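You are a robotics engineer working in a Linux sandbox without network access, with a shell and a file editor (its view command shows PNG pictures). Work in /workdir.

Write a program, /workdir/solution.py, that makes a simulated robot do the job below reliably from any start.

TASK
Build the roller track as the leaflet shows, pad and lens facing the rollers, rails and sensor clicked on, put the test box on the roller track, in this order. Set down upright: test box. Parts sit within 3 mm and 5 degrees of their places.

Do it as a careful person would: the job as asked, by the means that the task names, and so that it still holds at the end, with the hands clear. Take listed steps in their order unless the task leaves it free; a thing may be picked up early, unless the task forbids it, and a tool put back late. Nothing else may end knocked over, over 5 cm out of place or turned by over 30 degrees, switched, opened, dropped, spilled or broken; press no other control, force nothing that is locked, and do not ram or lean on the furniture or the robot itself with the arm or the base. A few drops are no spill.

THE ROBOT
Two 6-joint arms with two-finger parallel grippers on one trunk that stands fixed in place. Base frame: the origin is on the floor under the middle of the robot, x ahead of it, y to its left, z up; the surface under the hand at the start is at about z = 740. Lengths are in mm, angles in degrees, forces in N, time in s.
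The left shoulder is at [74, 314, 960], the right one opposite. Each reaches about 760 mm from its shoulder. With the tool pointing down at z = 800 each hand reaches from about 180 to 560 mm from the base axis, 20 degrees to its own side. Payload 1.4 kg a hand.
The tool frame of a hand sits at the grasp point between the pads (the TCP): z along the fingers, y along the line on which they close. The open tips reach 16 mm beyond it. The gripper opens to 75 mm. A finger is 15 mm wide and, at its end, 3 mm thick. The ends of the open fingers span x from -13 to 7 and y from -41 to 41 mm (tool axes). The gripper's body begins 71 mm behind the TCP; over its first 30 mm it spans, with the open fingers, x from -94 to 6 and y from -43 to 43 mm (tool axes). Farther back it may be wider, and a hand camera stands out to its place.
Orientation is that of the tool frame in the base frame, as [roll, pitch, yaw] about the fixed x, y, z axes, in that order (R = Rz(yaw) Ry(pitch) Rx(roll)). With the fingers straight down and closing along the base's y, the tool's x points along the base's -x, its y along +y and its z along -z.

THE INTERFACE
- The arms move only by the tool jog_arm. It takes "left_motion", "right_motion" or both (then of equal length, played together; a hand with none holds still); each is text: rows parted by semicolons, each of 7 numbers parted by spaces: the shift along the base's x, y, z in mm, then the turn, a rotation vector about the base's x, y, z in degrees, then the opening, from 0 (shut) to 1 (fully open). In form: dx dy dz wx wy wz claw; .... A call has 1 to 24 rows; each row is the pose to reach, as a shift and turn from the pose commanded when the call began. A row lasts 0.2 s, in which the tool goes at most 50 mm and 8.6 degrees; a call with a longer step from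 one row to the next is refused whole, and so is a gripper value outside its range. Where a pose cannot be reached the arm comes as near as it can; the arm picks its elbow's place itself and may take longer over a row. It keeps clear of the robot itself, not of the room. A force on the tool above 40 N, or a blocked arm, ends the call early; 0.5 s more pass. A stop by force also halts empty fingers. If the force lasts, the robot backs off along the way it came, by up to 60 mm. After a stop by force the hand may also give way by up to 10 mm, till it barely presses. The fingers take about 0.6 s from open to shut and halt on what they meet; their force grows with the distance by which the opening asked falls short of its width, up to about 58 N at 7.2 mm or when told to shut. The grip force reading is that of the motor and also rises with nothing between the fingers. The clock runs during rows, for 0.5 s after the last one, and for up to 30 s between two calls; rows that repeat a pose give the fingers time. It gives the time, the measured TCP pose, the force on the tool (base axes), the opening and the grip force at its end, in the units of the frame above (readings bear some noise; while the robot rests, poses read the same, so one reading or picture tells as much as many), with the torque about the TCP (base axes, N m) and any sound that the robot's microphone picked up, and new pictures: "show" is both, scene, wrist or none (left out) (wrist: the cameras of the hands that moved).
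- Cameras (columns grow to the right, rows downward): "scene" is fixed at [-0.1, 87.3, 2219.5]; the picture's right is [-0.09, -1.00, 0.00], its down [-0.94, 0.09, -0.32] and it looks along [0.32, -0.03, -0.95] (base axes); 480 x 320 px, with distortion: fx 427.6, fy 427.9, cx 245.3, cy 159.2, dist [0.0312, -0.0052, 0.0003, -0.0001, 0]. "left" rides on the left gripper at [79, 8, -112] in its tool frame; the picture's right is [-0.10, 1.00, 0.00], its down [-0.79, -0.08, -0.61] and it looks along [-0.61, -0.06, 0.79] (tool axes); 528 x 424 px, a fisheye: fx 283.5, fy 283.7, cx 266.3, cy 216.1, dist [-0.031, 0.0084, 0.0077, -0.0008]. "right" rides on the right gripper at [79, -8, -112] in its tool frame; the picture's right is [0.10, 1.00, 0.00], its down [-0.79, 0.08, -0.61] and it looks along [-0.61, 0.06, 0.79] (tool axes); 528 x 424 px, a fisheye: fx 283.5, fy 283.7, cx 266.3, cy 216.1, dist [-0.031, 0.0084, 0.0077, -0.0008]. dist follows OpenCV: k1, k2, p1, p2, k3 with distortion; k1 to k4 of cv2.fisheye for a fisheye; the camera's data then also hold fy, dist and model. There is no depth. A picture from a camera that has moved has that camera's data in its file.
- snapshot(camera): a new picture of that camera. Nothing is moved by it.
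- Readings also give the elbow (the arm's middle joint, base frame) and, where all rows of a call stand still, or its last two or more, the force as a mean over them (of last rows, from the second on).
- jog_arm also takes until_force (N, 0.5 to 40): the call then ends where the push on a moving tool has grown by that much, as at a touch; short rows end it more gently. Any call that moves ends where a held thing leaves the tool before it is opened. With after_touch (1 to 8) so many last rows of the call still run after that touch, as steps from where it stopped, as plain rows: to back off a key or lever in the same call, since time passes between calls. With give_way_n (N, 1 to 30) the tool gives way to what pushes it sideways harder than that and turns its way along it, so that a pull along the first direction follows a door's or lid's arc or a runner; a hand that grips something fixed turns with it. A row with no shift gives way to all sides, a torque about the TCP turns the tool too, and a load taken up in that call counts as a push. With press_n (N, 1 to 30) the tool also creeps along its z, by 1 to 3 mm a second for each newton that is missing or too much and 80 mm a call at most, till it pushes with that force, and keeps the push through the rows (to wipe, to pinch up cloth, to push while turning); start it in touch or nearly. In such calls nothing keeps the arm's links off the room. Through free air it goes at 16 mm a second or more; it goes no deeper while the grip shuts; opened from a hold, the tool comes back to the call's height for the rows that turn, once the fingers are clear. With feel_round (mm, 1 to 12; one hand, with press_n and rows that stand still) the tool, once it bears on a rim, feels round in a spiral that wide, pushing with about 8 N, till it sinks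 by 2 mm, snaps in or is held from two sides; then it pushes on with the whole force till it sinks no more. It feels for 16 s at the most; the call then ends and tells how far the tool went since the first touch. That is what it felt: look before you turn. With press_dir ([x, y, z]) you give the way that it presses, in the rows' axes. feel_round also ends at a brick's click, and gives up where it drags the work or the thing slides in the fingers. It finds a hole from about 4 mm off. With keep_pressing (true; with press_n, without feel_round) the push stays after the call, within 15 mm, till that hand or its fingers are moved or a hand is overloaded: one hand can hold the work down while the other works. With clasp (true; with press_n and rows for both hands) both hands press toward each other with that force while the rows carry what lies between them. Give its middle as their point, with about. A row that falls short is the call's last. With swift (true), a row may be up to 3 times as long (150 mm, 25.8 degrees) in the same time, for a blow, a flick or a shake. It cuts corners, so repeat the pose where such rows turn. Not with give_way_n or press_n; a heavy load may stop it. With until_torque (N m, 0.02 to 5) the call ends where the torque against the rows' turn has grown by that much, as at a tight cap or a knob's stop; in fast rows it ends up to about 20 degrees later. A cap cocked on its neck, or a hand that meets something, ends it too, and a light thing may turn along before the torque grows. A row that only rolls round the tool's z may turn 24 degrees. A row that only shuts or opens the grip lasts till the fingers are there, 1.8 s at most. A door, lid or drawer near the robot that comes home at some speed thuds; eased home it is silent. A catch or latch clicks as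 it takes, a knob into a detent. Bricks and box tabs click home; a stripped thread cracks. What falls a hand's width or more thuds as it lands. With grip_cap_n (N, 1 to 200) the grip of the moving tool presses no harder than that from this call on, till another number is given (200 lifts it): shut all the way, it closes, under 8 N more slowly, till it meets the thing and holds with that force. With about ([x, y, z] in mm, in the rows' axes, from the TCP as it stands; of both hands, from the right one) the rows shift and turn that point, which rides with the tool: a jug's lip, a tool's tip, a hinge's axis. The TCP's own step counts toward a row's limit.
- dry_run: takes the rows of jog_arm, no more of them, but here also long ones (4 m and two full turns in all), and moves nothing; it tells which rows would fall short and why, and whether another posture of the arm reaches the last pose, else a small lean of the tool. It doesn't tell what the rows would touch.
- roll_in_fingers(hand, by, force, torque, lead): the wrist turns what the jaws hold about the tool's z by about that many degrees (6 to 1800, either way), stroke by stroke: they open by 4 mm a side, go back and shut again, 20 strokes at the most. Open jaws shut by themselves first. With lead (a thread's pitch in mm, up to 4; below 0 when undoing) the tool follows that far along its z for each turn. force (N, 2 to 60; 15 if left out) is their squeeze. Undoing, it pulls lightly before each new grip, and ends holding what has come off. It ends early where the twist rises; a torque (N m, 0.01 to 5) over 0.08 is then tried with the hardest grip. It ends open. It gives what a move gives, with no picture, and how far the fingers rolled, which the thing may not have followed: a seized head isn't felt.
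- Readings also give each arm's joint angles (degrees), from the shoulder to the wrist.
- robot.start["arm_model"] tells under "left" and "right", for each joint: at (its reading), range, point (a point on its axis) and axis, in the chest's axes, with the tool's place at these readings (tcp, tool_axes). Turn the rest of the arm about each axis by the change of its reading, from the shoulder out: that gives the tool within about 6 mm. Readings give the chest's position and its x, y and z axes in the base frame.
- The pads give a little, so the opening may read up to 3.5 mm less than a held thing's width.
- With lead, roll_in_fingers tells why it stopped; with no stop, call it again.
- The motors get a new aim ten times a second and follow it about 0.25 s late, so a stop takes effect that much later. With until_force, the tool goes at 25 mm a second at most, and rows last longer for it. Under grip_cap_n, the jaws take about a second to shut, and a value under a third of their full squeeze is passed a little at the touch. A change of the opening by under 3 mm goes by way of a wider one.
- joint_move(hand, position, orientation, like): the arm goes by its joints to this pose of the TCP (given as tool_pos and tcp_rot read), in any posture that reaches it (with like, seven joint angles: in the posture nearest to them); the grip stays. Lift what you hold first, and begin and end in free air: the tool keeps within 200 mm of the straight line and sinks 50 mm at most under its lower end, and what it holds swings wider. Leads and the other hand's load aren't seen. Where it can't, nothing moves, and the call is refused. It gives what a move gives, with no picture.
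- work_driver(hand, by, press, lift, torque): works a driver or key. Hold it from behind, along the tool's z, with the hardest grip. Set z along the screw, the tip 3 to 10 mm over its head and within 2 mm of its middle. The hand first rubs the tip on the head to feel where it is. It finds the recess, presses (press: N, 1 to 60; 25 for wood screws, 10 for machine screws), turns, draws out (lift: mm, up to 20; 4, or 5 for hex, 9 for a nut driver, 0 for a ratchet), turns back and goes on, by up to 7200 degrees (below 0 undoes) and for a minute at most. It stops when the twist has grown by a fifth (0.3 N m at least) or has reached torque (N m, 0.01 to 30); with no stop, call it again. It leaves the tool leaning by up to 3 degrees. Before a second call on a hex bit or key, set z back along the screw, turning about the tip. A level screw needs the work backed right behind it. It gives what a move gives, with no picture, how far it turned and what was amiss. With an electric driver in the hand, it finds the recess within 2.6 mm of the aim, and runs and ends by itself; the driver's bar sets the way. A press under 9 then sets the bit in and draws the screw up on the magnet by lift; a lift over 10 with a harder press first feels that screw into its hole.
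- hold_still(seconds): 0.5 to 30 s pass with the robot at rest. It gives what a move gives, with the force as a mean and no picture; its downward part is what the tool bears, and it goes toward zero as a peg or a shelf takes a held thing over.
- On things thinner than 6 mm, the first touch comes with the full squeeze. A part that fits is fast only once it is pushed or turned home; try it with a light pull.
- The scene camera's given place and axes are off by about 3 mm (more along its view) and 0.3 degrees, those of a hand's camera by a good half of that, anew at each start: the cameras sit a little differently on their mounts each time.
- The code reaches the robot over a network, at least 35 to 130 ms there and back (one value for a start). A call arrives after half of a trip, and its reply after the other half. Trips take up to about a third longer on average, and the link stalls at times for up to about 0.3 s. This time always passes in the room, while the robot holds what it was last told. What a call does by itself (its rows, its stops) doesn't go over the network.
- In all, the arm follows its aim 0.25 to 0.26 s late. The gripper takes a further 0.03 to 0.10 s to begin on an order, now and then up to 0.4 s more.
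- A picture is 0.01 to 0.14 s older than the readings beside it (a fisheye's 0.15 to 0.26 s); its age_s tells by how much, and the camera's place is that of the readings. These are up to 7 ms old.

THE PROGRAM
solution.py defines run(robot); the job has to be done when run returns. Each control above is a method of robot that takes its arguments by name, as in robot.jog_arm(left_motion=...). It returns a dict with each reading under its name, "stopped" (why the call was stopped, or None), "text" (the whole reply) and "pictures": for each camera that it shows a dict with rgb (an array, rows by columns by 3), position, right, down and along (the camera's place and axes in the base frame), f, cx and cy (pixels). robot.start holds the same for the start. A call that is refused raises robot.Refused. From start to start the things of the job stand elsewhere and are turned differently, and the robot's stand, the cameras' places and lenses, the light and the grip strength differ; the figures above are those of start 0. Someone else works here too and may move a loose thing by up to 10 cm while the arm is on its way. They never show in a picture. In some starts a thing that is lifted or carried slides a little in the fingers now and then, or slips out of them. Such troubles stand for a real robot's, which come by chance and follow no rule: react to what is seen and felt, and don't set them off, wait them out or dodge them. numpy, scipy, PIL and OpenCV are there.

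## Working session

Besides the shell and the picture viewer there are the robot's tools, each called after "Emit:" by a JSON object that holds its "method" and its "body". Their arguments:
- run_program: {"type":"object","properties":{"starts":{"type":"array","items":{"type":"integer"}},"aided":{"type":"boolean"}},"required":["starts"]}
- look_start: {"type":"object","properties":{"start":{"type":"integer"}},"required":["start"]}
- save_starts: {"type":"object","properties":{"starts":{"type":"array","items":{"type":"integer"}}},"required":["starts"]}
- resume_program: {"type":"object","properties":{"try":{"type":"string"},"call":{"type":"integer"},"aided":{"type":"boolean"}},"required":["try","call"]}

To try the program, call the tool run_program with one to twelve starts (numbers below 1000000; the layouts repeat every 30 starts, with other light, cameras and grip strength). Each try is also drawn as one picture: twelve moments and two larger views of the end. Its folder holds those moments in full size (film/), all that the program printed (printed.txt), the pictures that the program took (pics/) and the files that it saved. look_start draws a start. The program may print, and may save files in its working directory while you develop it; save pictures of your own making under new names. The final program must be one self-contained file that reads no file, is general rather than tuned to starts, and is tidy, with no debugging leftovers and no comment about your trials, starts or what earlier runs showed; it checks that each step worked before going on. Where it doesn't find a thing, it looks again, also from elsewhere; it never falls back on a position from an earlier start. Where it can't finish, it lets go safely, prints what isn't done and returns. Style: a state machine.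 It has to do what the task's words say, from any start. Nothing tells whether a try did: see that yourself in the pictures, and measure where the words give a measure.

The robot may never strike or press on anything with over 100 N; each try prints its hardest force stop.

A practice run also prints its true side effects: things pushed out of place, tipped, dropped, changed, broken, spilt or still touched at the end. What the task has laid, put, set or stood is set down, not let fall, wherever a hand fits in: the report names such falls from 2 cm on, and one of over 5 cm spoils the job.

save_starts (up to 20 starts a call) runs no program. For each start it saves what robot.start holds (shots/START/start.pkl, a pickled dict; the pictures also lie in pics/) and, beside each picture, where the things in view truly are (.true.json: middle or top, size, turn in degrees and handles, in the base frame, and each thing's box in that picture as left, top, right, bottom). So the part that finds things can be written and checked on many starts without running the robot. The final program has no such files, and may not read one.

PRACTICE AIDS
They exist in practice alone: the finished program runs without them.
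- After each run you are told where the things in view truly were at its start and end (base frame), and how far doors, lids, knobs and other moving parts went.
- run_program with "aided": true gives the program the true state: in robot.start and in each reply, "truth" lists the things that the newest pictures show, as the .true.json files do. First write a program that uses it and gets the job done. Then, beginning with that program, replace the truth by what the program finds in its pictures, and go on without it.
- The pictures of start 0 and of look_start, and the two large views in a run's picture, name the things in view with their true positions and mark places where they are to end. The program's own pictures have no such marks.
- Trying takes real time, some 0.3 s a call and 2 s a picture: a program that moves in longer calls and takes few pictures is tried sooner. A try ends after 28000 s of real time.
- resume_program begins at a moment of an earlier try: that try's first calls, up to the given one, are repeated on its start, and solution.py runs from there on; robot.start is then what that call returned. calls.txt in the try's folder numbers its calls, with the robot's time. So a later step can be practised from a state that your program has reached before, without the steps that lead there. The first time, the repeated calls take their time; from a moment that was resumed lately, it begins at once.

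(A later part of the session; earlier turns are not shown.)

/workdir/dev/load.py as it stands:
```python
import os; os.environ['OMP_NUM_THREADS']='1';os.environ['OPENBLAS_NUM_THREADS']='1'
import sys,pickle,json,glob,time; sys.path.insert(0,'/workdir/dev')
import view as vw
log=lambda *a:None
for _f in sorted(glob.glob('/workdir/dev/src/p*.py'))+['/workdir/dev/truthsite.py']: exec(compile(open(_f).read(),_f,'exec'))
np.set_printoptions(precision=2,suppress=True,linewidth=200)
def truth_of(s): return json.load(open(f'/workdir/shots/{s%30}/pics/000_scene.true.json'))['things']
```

```bash
cd /workdir/dev; cat src/p8*
```

```text
# ---------------------------------------------------------------------------------------------
# The job
# ---------------------------------------------------------------------------------------------

HOVER = 5.0
PATIENCE = 25
LOOKOUTS = [(-220, 0), (-100, -330), (-100, 330), (-40, 0), (100, -200), (100, 200), (-220, -250), (-220, 250), (-140, -500), (-140, 500)]


class Job(Worker):
    """The state machine: each state is a method that gives the next one.

    survey -> choose -> approach -> grasp -> bring -> align -> find_seat -> push_home -> release -> verify
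    -> choose ... -> review -> finish. Trouble in any state leads to recover.
    """

    def __init__(self, robot):
        super().__init__(robot)
        self.troubles, self.attempts, self.pressed = 0, 0, False
        self.sought = self.landing = self.given = None

    def run(self):
        state = self.survey
        while state and self.troubles < PATIENCE + 8:
            try:
                state = state()
            except Exception as trouble:    # besides Trouble: a refused call, or a sum that fails on an odd picture
                log(traceback.format_exc()) if type(trouble) is not Trouble else None
                print(f'{state.__name__}: {trouble}')
                self.troubles += 1
                state = self.recover if self.troubles < PATIENCE + 5 else self.let_go
        undone = [kind.name for kind, seats in leaflet_steps() for seat in seats if not self.site.filled(seat)]
        print('Not done: ' + ', '.join(undone) if undone else 'The track is built and the test box is on it.')

    def scene(self):
        for hand in SIDE:
            self.park(hand)
        return View(self.robot.snapshot(camera='scene')['pictures']['scene'])

    def survey(self):
        """Maps all that is not built in; what the scene camera does not show is sought with the hands."""
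        site, view, before = self.site, self.scene(), self.site.things
        site.things, site.cradle = [t for t in before if t.seat is not None or site.rests_in(site.frame, t)], None
        take_stock(site, view)
        middle = np.array([500, 0]) if site.frame is None else site.work_area()[0]
        places = list(middle + LOOKOUTS)
        if site.cradle is not None and any(kind.round for kind in site.missing()):
            places.insert(0, site.cradle[:2, 3])
        for x, y in places:
            if site.missing():
                with suppress(Trouble):
                    take_stock(site, self.look_at(np.array([x, y, TABLE]), 380))
        if site.frame is None:
            print('The frame is not found.')
            return self.finish
        for hand, arm in self.arms.items():
            if not arm.sightings.places:
                self.fix_on_frame(self.look_at(site.frame[:3, 3], 320, hands=[hand]))
        return self.choose

    def choose(self):
        site = self.site
        if self.giver:
            return self.reach_over
        kind, seats = site.open_step()
        loose = [thing for thing in site.things if thing.seat is None]
        if kind is None:
            return self.review
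        if self.troubles >= PATIENCE or not any(thing.kind is kind for thing in loose):
            return self.finish
        if not all(thing.sure for thing in loose):
            return self.inspect
        self.move, self.attempts = self.plan(kind, seats, loose), 0
        if self.move is None:
            print(f'There is no way to place the {kind.name}.')
            return self.finish
        self.sought = self.move.thing
        return self.approach

    def plan(self, kind, seats, loose):
        """What has toppled is stood up first; then what is in the way is put by; then the step itself is done."""
        site = self.site
        for thing in loose:
            move = thing.kind.falls and not upright(thing.T) and plan_righting(site, thing)
            if move:
                return move
        for thing in loose:
            if thing.kind is not kind and (site.in_the_way(thing) or kind is RAIL and len(seats) == 2 and gets_hemmed_in(site, thing)):
                move, _ = plan_move(site, [thing], dict(leaflet_steps())[thing.kind][0], aside=True)
                if move:
                    return move
        seat = max(seats, key=lambda s: norm((site.frame @ s)[:2, 3] - loose[0].T[:2, 3])) if kind.round else seats[0]
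        things = [thing for thing in loose if thing.kind is kind]
        return plan_move(site, [thing for thing in things if site.over_frame(thing) and not site.on_table(thing) and not kind.round] or things, seat)[0]

    def inspect(self):
        """Looks at a part from close by, to tell its front from its back, or how it has fallen."""
        thing, rays = next(thing for thing in self.site.things if not thing.sure), []
        self.sought = thing
        while not thing.sure:
            if len(rays) == 4:
                raise Trouble(f'the front of the {thing.kind.name} is not seen')
            self.find(self.look_over(thing, 190, rays), thing)
            if len(rays) == 4 and not upright(thing.T):
                thing.sure, thing.fallen = True, False
        return self.choose

    def approach(self):
        move = self.move
        self.take_turn(move.hand)
        self.arm.claw, self.arm.clicked, self.pressed = move.opening / FULL_OPENING, False, False
        planned = move.thing.T @ move.pick
        self.travel(backed(planned, LOOK_HEIGHT))
        view = self.arm.look()
        return self.grasp if self.still_there(view, planned, True) and not self.neighbours_moved(view) else self.choose

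    def still_there(self, view, planned, wide):
        """Finds the part that is to be picked up: whether the planned grasp still fits it."""
        self.find(view, self.move.thing, wide)
        return self.move.thing.sure and close(planned, self.move.thing.T @ self.move.pick, 14, 6)

    def grasp(self):
        arm, move, thing = self.arm, self.move, self.move.thing
        planned = thing.T @ move.pick
        if not arm.reaches(planned):
            self.site.shunned[arm.hand].append(planned)
            self.troubles += 0.25
            return self.choose
        tips = carry(planned, grid([-7, 7], [-move.opening / 2, move.opening / 2], [16]))
        clearance = carry(thing.T, thing.kind.skin)[:, 2].max() + 9 - tips[:, 2].min()
        for _ in range(4):
            arm.move(backed(thing.T @ move.pick, clearance))
            if not self.still_there(arm.look(), planned, False):
                arm.move(backed(arm.true(), 40))
                return self.choose
            off = untwist(inv(backed(thing.T @ move.pick, clearance)) @ arm.true())
            log('   hover', off)
            if abs(off[1]) < 0.18 * (move.opening - move.width) and norm(off[:3]) < 5 and norm(off[3:]) < 2.5:
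                break
        for attempt in range(4):
            arm.move(thing.T @ move.pick, step=12)
            log('   down', untwist(inv(thing.T @ move.pick) @ arm.true()))
            if close(thing.T @ move.pick, arm.true(), 3 + attempt, 6):
                break
        else:
            raise Trouble('the fingers are held up above the part')
        off = untwist(inv(thing.T @ move.pick) @ arm.true()) * (1, 0, 1, 0, 1, 0)
        arm.set_opening(0, grip_cap_n=thing.kind.squeeze)
        self.check_grip(3 + 25 * abs(planned[2, 1]))    # a part that is gripped askew may tip into the fingers only as it is lifted
        self.held = self.gripped = inv(move.grasp @ twist(off))
        if self.giver:
            return self.take_over
        arm.move((backed if self.site.on_table(thing) else raised)(arm.true(), LOOK_HEIGHT), step=20)
        self.check_grip()
        return self.bring if move.rest[2, 3] < TABLE + 150 else self.offer

    def offer(self):
        """Holds out a part that had toppled."""
        arm = self.arm
        self.travel(self.tool_for(0), 0.8)
        view = arm.look()
        self.check_grip()
        self.find_in_hand(view, True)
        self.move.thing.T = arm.true() @ self.held
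        self.site.waiting = arm_solids(arm.hand, arm.true(), arm.opening)
        self.giver, self.given, self.held, self.arm = arm, (self.move, self.held), None, self.arms[OTHER[arm.hand]]
        return self.reach_over

    def reach_over(self):
        giver, (move, held) = self.giver, self.given
        self.attempts += 1
        if self.attempts <= 3 and self.troubles < PATIENCE:
            self.move = plan_taking(self.site, move.thing, move.thing.T, giver.hand, giver.true(), move.opening)[0]
            if self.move:
                return self.approach
        self.park(OTHER[giver.hand])
        self.site.shunned[giver.hand].append(move.place @ move.grasp)
        self.arm, self.move, self.held, self.gripped, self.giver, self.site.waiting = giver, move, held, held, None, []
        raise Trouble(f'the other hand cannot take the {move.thing.kind.name}')

    def take_over(self):
        """Both hands hold the part: the giver lets go and clears away."""
        taker, giver, held = self.arm, self.giver, self.held
        self.giver, self.held, self.site.waiting = None, None, arm_solids(taker.hand, taker.true(), taker.opening)
        try:
            giver.set_opening(self.given[0].opening)
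            giver.move(backed(giver.true(), LOOK_HEIGHT), step=20)
            self.park(giver.hand)
        finally:
            self.arm, self.held, self.site.waiting = taker, held, []
            self.move = plan_ending(self.site, self.move, held) or self.move
        return self.bring

    def bring(self):
        """Carries the part to its place. If it has slid in the fingers, the end of the move is planned anew."""
        move = self.move
        self.travel(self.tool_for(move.thing.kind.entry + 35), 0.8)
        self.check_grip()
        self.measure(wide=True)
        if close(inv(move.grasp), self.held, 6, 4) and strain(move.hand, self.arm.reading_for(self.tool_for(0))) < 60:
            return self.align
        self.move = plan_ending(self.site, move, self.held, move.seat) or move
        return self.align if close(self.move.place, move.place, 20, 15) else self.bring

    def measure(self, wide=False):
        """Looks at the held part and at what it is to go into; gives its feet's offsets from their places."""
        site, move, view = self.site, self.move, self.arm.look()
        self.check_grip()
        self.find_in_hand(view, wide)
        if move.seat is not None or site.rests_in(site.frame, Thing(move.thing.kind, move.rest)):
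            self.fix_on_frame(view, wide)
        elif move.thing.kind.round:
            before = inv(site.cradle)
            self.find_cradle(view)
            move.place, move.rest = site.cradle @ before @ move.place, site.cradle @ before @ move.rest
        part, feet = self.arm.true() @ self.held, move.thing.kind.feet
        off = (carry(part, feet) - carry(move.place, feet)) @ move.rest[:3, :3]
        log('   feet', *off, 'turn', difference(move.place, part)[3:] @ move.rest[:3, :3])
        return off

    def tool_for(self, height):
        """The pose of the tool that has the held part at a height over its place."""
        return raised(self.move.place, height) @ inv(self.held)

    def steer(self, shift=(0, 0)):
        """Brings the held part just over its seat, or by a shift beside it, and notes the aim that lands it there."""
        arm, move, kind = self.arm, self.move, self.move.thing.kind
        aside = pose(move.rest[:3, :2] @ shift)
        for attempt in range(6):
            arm.move(aside @ self.tool_for(kind.entry + HOVER), 12)
            off = np.abs(self.measure() - (*shift, kind.entry + HOVER)).max(0)
            if (off < np.array([*kind.aim, 4]) * (1 + 0.15 * attempt)).all():
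                break
        if off.max() > 7:
            raise Trouble(f'the {kind.name} does not come over its seat')
        self.landing = raised(arm.aim_for(aside @ self.tool_for(0), friction=kind is not RAIL), kind.entry) @ self.held
        arm.clicked = False

    def align(self):
        kind = self.move.thing.kind
        if self.move.seat is None and not kind.round:
            return self.set_down
        self.steer()
        return self.find_pins if kind is RAIL else self.find_post if kind is SENSOR else self.push_home

    def rub(self, rows, size, depths, forces):
        """Wiggles the part about the pose landing, with the depth and the push going from one value to another."""
        kind = self.move.thing.kind
        k, fraction = np.arange(rows), np.linspace(0, 1, rows)
        waves = np.c_[np.sin(3 * np.pi * fraction if kind.click else 1.4 * k), np.sin(1.4 * k), np.sin(0.85 * k)]
        waves = np.vstack([waves * size * kind.wiggle, np.zeros((2, 3))])
        depth, force = (np.interp(np.r_[fraction, 1, 1], (0, 0.8), values) for values in (depths, forces))
        shifts = np.c_[waves[:, :2], -depth] @ self.move.rest[:3, :3].T
        aims = displaced(self.landing, np.c_[shifts, waves[:, 2:] * (0, 0, 1)]) @ inv(self.held)
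        with suppress(Trouble):     # a blocked arm only ends the push; the look that follows tells how it went
            self.arm.play(np.array([self.arm.loaded(aim, push) for aim, push in zip(aims, force)]))

    def correct_landing(self, x=1, y=1, yaw=1):
        """Takes the error that the arm is seen to make out of landing, along the chosen axes of the seat."""
        R, error = self.move.rest[:3, :3], difference(self.arm.true() @ self.held, self.move.place)
        self.landing = displaced(self.landing, np.r_[R @ (error[:3] @ R * (x, y, 0)), 0, 0, yaw * error[5]])

    def ease_off(self, height):
        self.arm.aim_at(raised(self.landing, height) @ inv(self.held))

    def push_home(self):
        """Lowers a part that does not click into its seat. Once its slots guide it, it only has to sit right across."""
        kind, depth = self.move.thing.kind, 0
        for attempt in range(5):
            self.rub(8, 1, (depth, kind.entry), (0, 4 if kind.round else 2))
            off = self.measure()
            height, astray = off[:, 2].max(), norm(off[:, :2].mean(0) * kind.play)
            guided = height < max(kind.entry / 2, 5)
            if guided and (attempt == 4 or height < 5 + 2 * attempt and astray < 1.3 + 0.2 * attempt):
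                return self.release
            self.correct_landing(*(kind.play + (kind is BOX,) if guided else ()))
            depth = kind.entry - 8 if guided else -HOVER
            self.ease_off(-depth)
        raise Trouble(f'the {kind.name} does not go home')

    def find_pins(self):
        """Rubs a rail over its pins with a light push till it drops onto them."""
        move, entry, depth = self.move, self.move.thing.kind.entry, 0
        for _ in range(5):
            self.rub(22, 1, (depth, depth), (1, 3.5))
            off = self.measure()
            self.correct_landing()
            if off[:, 2].min() < entry - 4 and np.abs(off[:, :2]).max() > 5:
                raise Trouble('the rail is beside its pins')
            if self.arm.clicked or off[:, 2].max() < entry - 4.5:
                return self.click_home if close(move.place, move.rest, 5, 2) else self.release
            depth = max(entry - off[:, 2].mean(), 1) if off[:, 2].min() < entry - 3 else 0
            self.ease_off(-depth or HOVER)
        raise Trouble('the rail does not find its pins')

    def find_post(self):
        """Lowers the sensor onto its post. Where it stays on top, it is tried a little to one side."""
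        arm, move = self.arm, self.move
        across = np.cross((move.place @ move.grasp)[:3, 1], (0, 0, 1)) @ move.rest[:3, :2]
        for shift in (1.8, -1.8, 0, 3.3, -3.3, 0):
            arm.aim_at(raised(self.landing, -SENSOR.entry - 1) @ inv(self.held), 4)
            off = self.measure()
            if arm.clicked or off[0, 2] < 5.5 and norm(off[0, :2]) < 5:
                return self.click_home
            arm.move(raised(arm.true(), SENSOR.entry + HOVER + 2 - off[0, 2]), 8)
            self.steer(shift * across)
        raise Trouble('the sensor does not find its post')

    def click_home(self):
        entry = self.move.thing.kind.entry
        for force in (5, 8, 12):
            if not self.arm.clicked:
                self.rub(8, 0.3, (entry, entry), (force - 4, force))
        return self.release

    def set_down(self):
        """Stands a part on the table."""
        self.arm.move(self.tool_for(12), 12)
        self.arm.aim_at(self.arm.loaded(self.arm.aim_for(self.tool_for(-2)), 3), 6)
        return self.release

    def release(self):
        arm, move = self.arm, self.move
        arm.aim_at(raised(arm.aim_for(arm.true()), -3))
        if not upright(move.thing.T):
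            move.thing.doubt()
        move.thing.T, self.held = move.rest, None
        arm.set_opening(move.opening)
        arm.move(backed(arm.true(), LOOK_HEIGHT), step=20)
        return self.press_home if move.seat is not None and move.thing.kind.click and not arm.clicked else self.verify

    def press_home(self):
        """Presses with the shut fingertips on a part that is on its pins but has not clicked."""
        arm, move = self.arm, self.move
        top = carry(move.rest, (move.grasp[0, 3], 0, move.thing.kind.half[2]))
        tool = pose(top, (move.place @ move.grasp)[:3, :3]) @ pose((0, 0, -18))
        arm.set_opening(0, grip_cap_n=10)
        for _ in range(2):
            arm.move(raised(tool, 22), 12)
            self.fix_on_frame(arm.look())
        aim = arm.aim_for(tool)
        for force in (4, 8, 12, 16, 20, 24):
            if not arm.clicked:
                with suppress(Trouble):
                    arm.aim_at(arm.loaded(aim, force), 6)
                log('   press', force, difference(tool, arm.true()))
        self.pressed = True
        arm.aim_at(aim)
        arm.move(raised(tool, 30))
        arm.claw = move.opening / FULL_OPENING
        arm.move(backed(move.place @ move.grasp, LOOK_HEIGHT))
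        return self.verify

    def verify(self):
        """Looks at the part that was let go. One that is not in its place stays loose and is picked up again."""
        thing, view = self.move.thing, self.arm.look()
        if self.move.seat is not None and any(thing.kind.play) and not view.looks_down_on(thing.T):
            view = self.look_over(thing, 190, [])
        self.find(view, thing)
        return self.judge

    def judge(self):
        move, thing, kind = self.move, self.move.thing, self.move.thing.kind
        off = untwist(inv(move.rest) @ thing.T)
        height = np.abs(carry(thing.T, kind.feet) - carry(move.rest, kind.feet))[:, 2].max()
        log('seated', off)
        if move.seat is None:
            return self.choose
        placed = height < 4 and abs(off[5]) < 4 and norm(off[:2]) < 4.5 and norm(off[:2] * kind.play) < 2.4 + 0.3 * thing.misses
        if (self.arms[move.hand].clicked or placed and self.pressed) if kind.click else placed:
            shift = np.zeros(3) if kind.click else move.rest[:3, :2] @ off[:2]
            thing.seat, thing.T = move.seat, pose(shift) @ self.site.frame @ move.seat
        else:
            print(f'The {kind.name} is not in its place.')
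            thing.misses += 1
            self.troubles += 1
        return self.choose

    def recover(self):
        arm = self.arm
        if self.load() and self.gripping():
            self.attempts += 1
            arm.move(raised(arm.true(), 45 * (arm.true()[2, 3] < TABLE + 170)), 8)
            if not upright(self.move.rest):
                self.move.place = self.move.rest = self.move.start.T @ self.move.pick @ inv(self.move.grasp)
            elif self.attempts % 3 == 0 or self.troubles >= PATIENCE:
                self.move.thing.misses += 1
                self.site.shunned[arm.hand].append(self.move.place @ self.move.grasp)
                self.move = plan_ending(self.site, self.move, self.held) or self.move
            return self.bring
        if self.move and self.move.hand == arm.hand and not arm.parked:
            self.site.shunned[arm.hand].append(self.move.thing.T @ self.move.pick)
            self.lose_load()
            with suppress(Trouble):
                arm.set_opening(max(self.move.opening, arm.opening))
                arm.move(backed(arm.true(), 50 * (arm.true()[2, 3] < TABLE + 130)))
        if self.giver:
            return self.reach_over
        return self.finish if self.troubles >= PATIENCE else self.look_again if self.sought else self.survey

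    def lose_load(self):
        thing, held, self.held = self.load(), self.held, None
        if thing and thing.kind.falls:
            thing.T = self.arm.true() @ held
            thing.T[2, 3] = min(thing.T[2, 3], TABLE + thing.kind.half[2] + PLATE_TOP * self.site.over_frame(thing))
            thing.doubt()
            self.site.dropped.add(thing.kind)

    def look_again(self):
        """Seeks the part in hand at its last place from other sides, before all is mapped anew."""
        thing, rays, self.sought = self.sought, [self.arm.ray()], None
        for distance in (230, 280, 230):
            view = self.look_over(thing, distance, rays)
            try:
                self.find(view, thing)
            except Trouble:
                if len(rays) > 2:
                    thing.doubt()
                continue
            return self.judge if self.move and self.move.thing is thing and close(self.move.rest, thing.T, 25, 25) else self.choose
        self.site.things.remove(thing)
        return self.survey

    def review(self):
        """With the hands clear, checks in the scene picture that the coloured parts are still in their places."""
        view = self.scene()
        seen, _ = fit_on_table(view, self.site.model(self.site.frame)[0], [self.site.frame])
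        view.T = self.site.frame @ inv(seen) @ view.T
        for thing in self.site.things:
            if thing.kind is not ROLLER and colour_share(view, thing.kind, thing.T, self.hiders(view, [thing])) < 0.2:
                thing.seat, self.sought = None, thing
                raise Trouble(f'the {thing.kind.name} has left its place')

    def let_go(self):
        """The last resort: lowers what is held till it touches something, and opens."""
        arm = self.arm
        if self.load():
            lowest = carry(arm.true() @ self.held, self.load().kind.skin)[:, 2].min()
            with suppress(Trouble):
                arm.aim_at(raised(arm.aim, TABLE - lowest - 10), 5, until_force=10)
            self.held = None
            arm.set_opening(self.move.opening)
            arm.move(backed(arm.true(), LOOK_HEIGHT))
        return self.finish

    def finish(self):
        for hand in SIDE:
            self.park(hand)


def run(robot):
    Job(robot).run()
```

```bash
cd /workdir/dev; cat hooks.py; echo ------; cat topple.py; echo ------; cat drop.py; echo -----; cat ed.py; cat lg.sh; cat tend.py
```

```text
# ======================= development hooks (not in the final program) =======================
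import pickle, time, traceback, os, json
np.set_printoptions(precision=1, suppress=True, linewidth=220)
_LOG = open('log.txt', 'w') if os.path.basename(os.path.dirname(os.getcwd())) == 'runs' else open(os.devnull, 'w')
_S = dict(clock=0, call=0, pics=[], fits=[], t0=time.time(), sight=[], truth=None)
def log(*a):
    print('%5.0f %4.0fs c%d p%d' % (_S['clock'], time.time() - _S['t0'], _S['call'], len(_S['pics']) - 1), *a, file=_LOG, flush=True)
_print = print
def print(*a, **k):
    if 'file' in k: return _print(*a, **k)
    log('PRINT', *a); _S['np'] = _S.get('np', 0) + 1
    if _S['np'] < 7 or str(a[0]).startswith(('Not done', 'The track is')): _print(str(a[0])[:110], **k)
class _Spy:
    def __init__(s, r): s._r = r; s.start = r.start; s.Refused = r.Refused
    def __getattr__(s, n):
        f = getattr(s._r, n)
        def g(**k):
            r = f(**k); _S['call'] += 1; _S['clock'] = r.get('clock', _S['clock'])
            if 'truth' in r:
                _S['truth'] = r['truth']
            if n == 'snapshot': _S['pics'].append(dict(cam=k['camera'], pic=r['pictures'][k['camera']], fits=[], truth=r.get('truth'), step=_S.get('state')))
            extra = [l for l in r['text'].split('\n') if not l.startswith(('left', 'right', 'chest', 'clock', 'stops so', 'stopped in')) and n == 'jog_arm' or l.startswith('heard')]
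            _S['last'] = r
            if extra or r.get('stopped'): log('REPLY', r.get('stopped'), extra)
            return r
        return g
def _state():
    j = _S['job']; s = j.site; m = j.move
    return dict(frame=s.frame, cradle=s.cradle, leaflet=s.leaflet, things=[(t.kind.name, t.T, t.seat) for t in s.things], held=j.held, target=m and s.things.index(m.thing) if m and m.thing in s.things else None, place=m and m.place)
_init = Job.__init__
def _init2(self, robot): _S['job'] = self; _init(self, robot)
Job.__init__ = _init2
_look = Arm.look
def _look2(self):
    v = _look(self); _S['pics'][-1].update(free=np.packbits(v.free), grey=v.grey, T=v.T, read=self.read, aim=self.aim, opening=self.opening, mount=self.mount, state=_state()); return v
Arm.look = _look2
_anchor = Arm.anchor
def _anchor2(self, view, T):
    _S['pics'][-1].update(T0=view.T, T=T); _anchor(self, view, T)
Arm.anchor = _anchor2
_best = best_fit
def best_fit(view, shape, starts, expected, about, spread, others=(), **k):
    f = _best(view, shape, starts, expected, about, spread, others, **k)
    d = untwist(inv(about) @ f.M @ inv(expected) @ about)
    if _S['pics']:
        P, uv, n = visible_edges(view, shape, f.M, others)
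        w = soft_match(*edges_near(view, uv, n, 3), .7)[1] if len(P) else np.zeros(0)
        _S['pics'][-1]['fits'].append(dict(uv=uv.astype('f4'), w=w.astype('f4'), M=f.M, expected=expected))
    log('      fit n%d %.2f of %d' % (len(shape.points), f.share, f.count), d)
    return f
for _n in [n for n in 'offer reach_over take_over survey choose inspect approach grasp bring align find_pins click_home find_post let_go push_home set_down release recover finish verify press_home review put_by give_up look_again judge'.split() if hasattr(Job, n)]:
    def _w(f):
        def g(self):
            m = self.move; _S['state'] = f.__name__
            log('STATE', f.__name__, *((m.thing.kind.name, m.hand, 'seat' if m.seat is not None else 'via', m.thing.T[:3, 3], m.place[:3, 3], 'tool', (m.thing.T@m.pick)[:3, 2], (m.place@m.grasp)[:3, 2], 'grasp', m.grasp[:3, 3], m.grasp[:3, 2]) if f.__name__ == 'approach' else ()))
            return f(self)
        g.__name__ = f.__name__
        return g
    setattr(Job, _n, _w(getattr(Job, _n)))
_run = run
def run(robot):
    cv2.setNumThreads(1); _S['start'] = int(os.getcwd().split('start')[-1].split('_')[0]); _S['truth'] = robot.start.get('truth')
    try: _run(_Spy(robot))
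    except Exception: log('CRASH', traceback.format_exc()); _print('CRASH')
    log('END')
    pickle.dump(_S['pics'], open('pics.pkl', 'wb'))
------


# practice scenario: knock one part over, then let the program stand it up again
_plan, _open = Job.plan, Arm.set_opening
def _code(): return (_S['start'] // 30) % 10 if _S['start'] >= 30000 else 0
def _plan2(self, kind, seats, loose):
    if not _code(): return _plan(self, kind, seats, loose)
    k = [RAIL, STOP, SENSOR, BOX][(_code() - 1) % 4]
    if 'topple' not in _S:
        _S['topple'] = True
        t = max((t for t in loose if t.kind is k), key=lambda t: self.site.obstacles(t).distances(t.T[None, :3, 3], 0, slice(1, None)).min())
        ob = self.site.obstacles(without=t)
        return cheapest([(0, [Move(t, s, s, None)]) for s in [Stance(self.site, h, t, t.T, ob) for h in SIDE]])[0]
    if any(not upright(t.T) for t in loose if t.kind is k): return _plan(self, kind, seats, loose)
    _print('SCENARIO OVER', self.troubles)
Job.plan = _plan2
def _open2(self, opening, **k):
    _open(self, opening, **k)
    if opening or _S.get('topple') is not True: return
    _S['topple'] = False; j = _S['job']; t = j.move.thing; T = self.true(); held = inv(T) @ t.T
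    hinge = np.cross(T[:3, 1], (0, 0, 1)); angle = {RAIL: 50, STOP: 40, SENSOR: 48, BOX: 52}[t.kind]
    wide = 75 if t.kind is BOX else j.move.opening
    opts = []
    for s in (1, -1):
        Q = displaced(t.T, np.r_[0, 0, 0, s * angle * hinge]) @ inv(held); b = gripper_balls(wide)
        low = min((carry(Q, b[:, :3])[:, 2] - b[:, 3]).min(), carry(Q @ held, t.kind.shape.points)[:, 2].min())
        Q = raised(Q, TABLE + 3 - low)
        opts.append((j.site.obstacles(without=t).distances(*robot_balls(self.hand, Q[None], b), slice(1, None)).min().clip(-50, 10) + joint_room(self.hand, posture_of(self.hand, Q)).clip(-50, 10) + s * (1 if _code() < 5 else -1), Q))
    Q = max(opts, key=lambda o: o[0])[1]; log('TOPPLE', [o[0] for o in opts])
    self.move(raised(T, 30), 10); self.move(raised(Q, 25), 10); self.move(Q, 6); _open(self, wide)
    self.move(Q @ pose((0, 0, -60)), 10); self.move(raised(self.true(), 40), 20)
    j.held = inv(j.move.grasp); raise Trouble('toppled')
Arm.set_opening = _open2
------


# practice scenario: let each part go once near its seat
_align = Job.align
def _align2(self):
    m = self.move; t = m.thing
    if _S['start'] < 30000 or t.kind.round or m.seat is None or getattr(t, 'let', False): return _align(self)
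    t.let = True; rnd = np.random.default_rng(_S['start'] * 7 + len([x for x in self.site.things if x.seat is not None]))
    T = self.tool_for(t.kind.entry + 25); off = rnd.normal(size=2) * 22
    A = displaced(T, (*off, 0, 0, 0, rnd.normal() * 6)); log('DROP', t.kind.name, off)
    self.arm.move(A, 20); self.arm.claw = (m.width + 7) / 75
    self.arm.aim_at(pose((*(-off * 0.7), 0)) @ self.arm.aim, 8); self.arm.set_opening(m.width + 14); self.arm.move(raised(self.arm.true(), 20))
    self.arm.opening = 0 if t.kind is BOX else self.arm.opening
    raise Trouble('dropped ' + t.kind.name)
_align2.__name__ = 'align'
Job.align = _align2
-----
def edit(p,*pairs):
    p='/workdir/dev/'+p if p.endswith('.py') else __import__('glob').glob(f'/workdir/dev/src/{p}_*.py')[0]
    s=open(p).read()
    for pair in pairs:
        if len(pair)==2:
            a,b=pair; assert s.count(a)>=1,(p,a); s=s.replace(a,b)
        else:
            a,z,b=pair; i=s.index(a); j=s.index(z,i+1) if z else len(s); s=s[:i]+b+s[j:]
    open(p,'w').write(s)
#!/bin/bash
# lg.sh RUN_START pattern before after [nth]
f=/workdir/runs/${1%_*}_start${1#*_}/log.txt
n=$(grep -n -- "$2" $f | sed -n "${5:-1}p" | cut -d: -f1)
sed -n "$((n-$3>0?n-$3:1)),$((n+$4))p" $f | sed -E 's/^ *([0-9]+) +[0-9]+s (c[0-9]+) /\1 \2 /; s/STATE //; s/; the commanded pose is now the measured one//g; s/REPLY (.*) \[.stopped.*/REPLY \1/' | tr -s ' ' | grep -vE "${X:-zzzz}" | cut -c1-${W:-170}
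# tend.py RUN... : last seen true pose of each part relative to its seat (aided runs)
from load import *
for d in sorted(sum((glob.glob(f'/workdir/runs/{n}_start*') for n in sys.argv[1:]),[])):
    st=int(d.split('start')[1]); P=pickle.load(open(d+'/pics.pkl','rb'))
    fr=[o for o in truth_of(st) if o['name']=='roller track'][0]; X,Y=fr['top'][:2]
    out=[]
    for name,ref in (('end stop',(X,Y-159,799)),('photo sensor',(X+100,Y-63,823)),('test box',(X,Y,831))):
        o=[o for p in P if p.get('truth') for o in p['truth'] if o['name']==name]
        if o: out.append('%s %s %d'%(name[-4:],np.round(np.array(o[-1]['centre'])-ref).astype(int),(o[-1]['yaw']+180)%180-90))
    print(d[-14:],*out,sep=' | ')
```

```bash
cd /workdir/dev; cat tfall2.py; cat thand.py; cat tdrops.py; cat pp.py; ls
```

```text
# tfall2.py [old] [filter]: find_fallen on the set against truth
import load
from thand import *
from multiprocessing import Pool
if os.path.exists('exp.py') and 'old' not in sys.argv: exec(open('exp.py').read(),load.__dict__); 
if os.environ.get('V'): load.log=print; load.ALL=1
S=pickle.load(open('/tmp/fallset.pkl','rb'))
class A:
    mount=None
    def anchor(s,v,T): v.T=T
def test(c):
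    cv2.setNumThreads(1)
    p,F,o=c['p'],c['F'],c['o']; s=p['state']; site=site_of(s); v=view_of(p); w=load.Worker.__new__(load.Worker); w.site=site; w.arm=A(); w.arm.mount=p['mount']; w.held=None; w.move=None
    th=site.things[c['t']]; v.T=p.get('T0',p['T'])
    with suppress(Trouble): w.fix_on_frame(v)
    t0=time.time()
    try: w.find_fallen(v,th)
    except Trouble as e: return 'MISS %s %d %s tilt %d'%(c['r'],c['i'],e,o['tilt'])
    T=F@th.T; e=T[:3,3]-o['centre']; tilt=np.degrees(np.arccos(min(1,T[2,2]))); dt=abs(tilt-o['tilt'])
    if th.kind is RAIL or not th.sure: dt=min(dt,abs(180-tilt-o['tilt']))
    ok=norm(e[:2])<(7 if site.over_frame(th,100) else 14) and abs(e[2])<5 and dt<10
    return ('ok  ' if ok else 'BAD ')+'%s %d %s err %s z %.0f tilt %.0f/%d yaw %.0f/%d %s %.1fs'%(c['r'],c['i'],th.kind.name,np.round(e),o['centre'][2],tilt,o['tilt'],np.degrees(np.arctan2(T[1,0],T[0,0])),o['yaw'],th.sure,time.time()-t0)
f=[a for a in sys.argv[1:] if a not in('old','all')]
seen={}; C=[]
for c in S:
    k=(c['r'],tuple(np.round(np.array(c['o']['centre'])/8))); seen[k]=seen.get(k,0)+1
    if (not f and seen[k]<=4) or any(('%s:%d'%(c['r'],c['i']))==x or c['r']==x for x in f): C.append(c)
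R=list(map(test,C)) if os.environ.get('V') else Pool(2).map(test,C,1)
for r in R:
    if f or 'all' in sys.argv or not r.startswith('ok'): print(r)
print(len(R),'ok',sum(r.startswith('ok') for r in R),'miss',sum(r.startswith('MISS') for r in R))
from load import *
def view_of(p):
    v=View(p['pic'],p.get('grey',np.array([160,160,160.]))); v.T=p['T']; v.free=np.unpackbits(p['free'])[:v.free.size].reshape(v.free.shape); return v
def site_of(s):
    site=Site(); site.frame,site.cradle,site.leaflet=s['frame'],s['cradle'],s['leaflet']; site.things=[Thing(KINDS[n],T,seat) for n,T,seat in s['things']]; return site
if __name__=='__main__':
  name=sys.argv[1]
  for r in sys.argv[2:]:
    n,st=r.split('_'); P=pickle.load(open(f'/workdir/runs/{n}_start{st}/pics.pkl','rb')); first=None
    fr=[o for o in truth_of(int(st)) if o['name']=='roller track'][0]; F=flat(*fr['top'][:2],-90)
    for i,p in enumerate(P):
        s=p.get('state')
        if not s or s['held'] is None: first=None; continue
        if name not in s['things'][s['target']][0] or 'T0' not in p: continue
        k=KINDS[s['things'][s['target']][0]]; site=site_of(s); th=site.things[s['target']]
        if first is None: first=s['held']; held={}; cnt=0; print(r,i,'grasp z',inv(first)[:3,2],'y',inv(first)[:3,1])
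        cnt+=1
        if cnt>4: continue
        v=view_of(p); about=inv(p['mount']); tool=F@inv(s['frame'])@p['T']@about
        c=[np.array(o['centre']) for o in p['truth'] if o['name']==k.name]
        if not c: continue
        c=min(c,key=lambda c:norm(c-(tool@first)[:3,3]))
        others=[(site.model(site.frame,th)[0],inv(v.T)@site.frame)]
        err=lambda H:((tool@H)[:3,3]-c)@F[:3,:3]
        out=[err(first)]
        for j,sp in enumerate([(1,1,1,.5,.8,.5),(5,1.5,5,.5,5,.5)]):
            f=refine(v,k.shape,about@held.get(j,first),about@first,about,sp,others); held[j]=p['mount']@f.M
            out+=['|',err(held[j]),'%.1f %.2f'%(untwist(held[j]@inv(first))[4],f.share)]
        np.set_printoptions(precision=1,sign=' '); print('  ',i,*out)
from thand import *
import re
for d in sorted(glob.glob(f'/workdir/runs/{sys.argv[1]}_start*')):
    P=pickle.load(open(d+'/pics.pkl','rb')); st=int(d.split('start')[1]); L=open(d+'/log.txt').read().split('\n')
    fr=[o for o in truth_of(st) if o['name']=='roller track'][0]; F=flat(*fr['top'][:2],-90)
    for k,l in enumerate(L):
        m=re.search(r' p(\d+) PRINT (align: dropped|grasp: the grip is 0|.*left the tool)',l)
        if not m: continue
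        i=int(m[1])+1; p=P[i]; s=p['state']; name=s['things'][s['target']][0]; T0=F@inv(s['frame'])@s['things'][s['target']][1]
        os_=[o for q in P[i:i+3] for o in q['truth'] if o['name']==name]
        prev=[o['centre'] for q in P[max(0,i-6):i] for o in q['truth'] if o['name']==name]
        o=next((o for o in os_ if all(norm(np.array(o['centre'])-c)>3 for c in prev)),os_[0])
        nxt=next((x for x in L[k+1:] if 'STATE approach' in x or 'no way' in x or 'END' in x or 'STATE judge' in x),'')
        j=int(re.search(r' p(\d+) ',nxt)[1]); 
        b=re.search(r'(seat|via) \[([^\]]*)\]',nxt)
        bel=np.round(carry(inv(s['frame']),np.array(b[2].split(),float))) if b else nxt[22:60]
        print(st,i,name,'true',np.round(carry(inv(F),o['centre'])),'tilt',o['tilt'],'yaw',(o['yaw']+90+180)%360-180,'| views',j-i+1,b and b[1],bel)
# pp.py run:pic[:colour] ... raw|overlay|colour map, env S scale, C crop (in rotated picture)
from load import *
s=float(os.environ.get('S',1)); crop=eval(os.environ.get('C','None')); ims=[]; cache={}
for a in sys.argv[1:]:
    r,i,*c=a.split(':'); n,st=r.split('_')
    if r not in cache: cache[r]=pickle.load(open(f'/workdir/runs/{n}_start{st}/pics.pkl','rb'))
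    p=cache[r][int(i)]; im=p['pic']['rgb']
    if c and c[0]!='raw':
        v=View(p['pic'],p.get('grey',None if p['cam']=='scene' else np.array([160,160,160.])))
        if 'T' in p: v.T=p['T']; v.free=np.unpackbits(p['free'])[:v.free.size].reshape(v.free.shape)
        im=np.dstack([colours(v)[k]*255 for k in (c*3)[:3]]).astype('u1')
    im=cv2.resize(im,None,fx=s,fy=s,interpolation=cv2.INTER_CUBIC)
    if not c:
      for k,f in enumerate(p['fits'][-int(os.environ.get('N',3)):]):
        for uv,w in zip(f['uv'],f['w']):
            cv2.circle(im,tuple(np.rint(((uv+.5)*s-.5)*16).astype(int).tolist()),10,((0,255,0),(0,255,255),(255,255,0))[k%3] if w>.5 else (255,0,0),-1,cv2.LINE_AA,4)
    if p['cam']!='scene': im=im[::-1,::-1]
    if crop: im=im[int(crop[1]*s):int(crop[3]*s),int(crop[0]*s):int(crop[2]*s)]
    im=np.ascontiguousarray(im); cv2.putText(im,a,(4,16),0,.55,(255,0,255),2); ims.append(im)
H=max(i.shape[0] for i in ims);W=max(i.shape[1] for i in ims)
ims=[np.pad(i,((0,H-i.shape[0]),(0,W-i.shape[1]),(0,0))) for i in ims]
vw.save('/tmp/a.png',vw.grid(ims,min(len(ims),max(1,1600//W))))
aided.py
all.pkl
base0.py
build.sh
dbg1.py
drop.py
e.py
e1.py
e2.py
e3.py
e4.py
e5.py
e6.py
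ed.py
fitall.py
fitframe.py
frame.pkl
hooks.py
kin.py
kin0.py
leaf.pkl
lg.sh
load.py
m.py
old_p7_job.py
part.sh
pp.py
q.py
show.py
src
t.py
t1.py
t10.py
t2.py
t3.py
t4.py
t5.py
t6.py
t7.py
t8.py
t9.py
tdrops.py
tend.py
tfall.py
tfall2.py
tfeet.py
tfront.py
tgrey.py
thand.py
tlie.py
topple.py
tplan.py
troller.py
truthsite.py
tset.py
tsurvey.py
view.py
vis.py
x1.py
```

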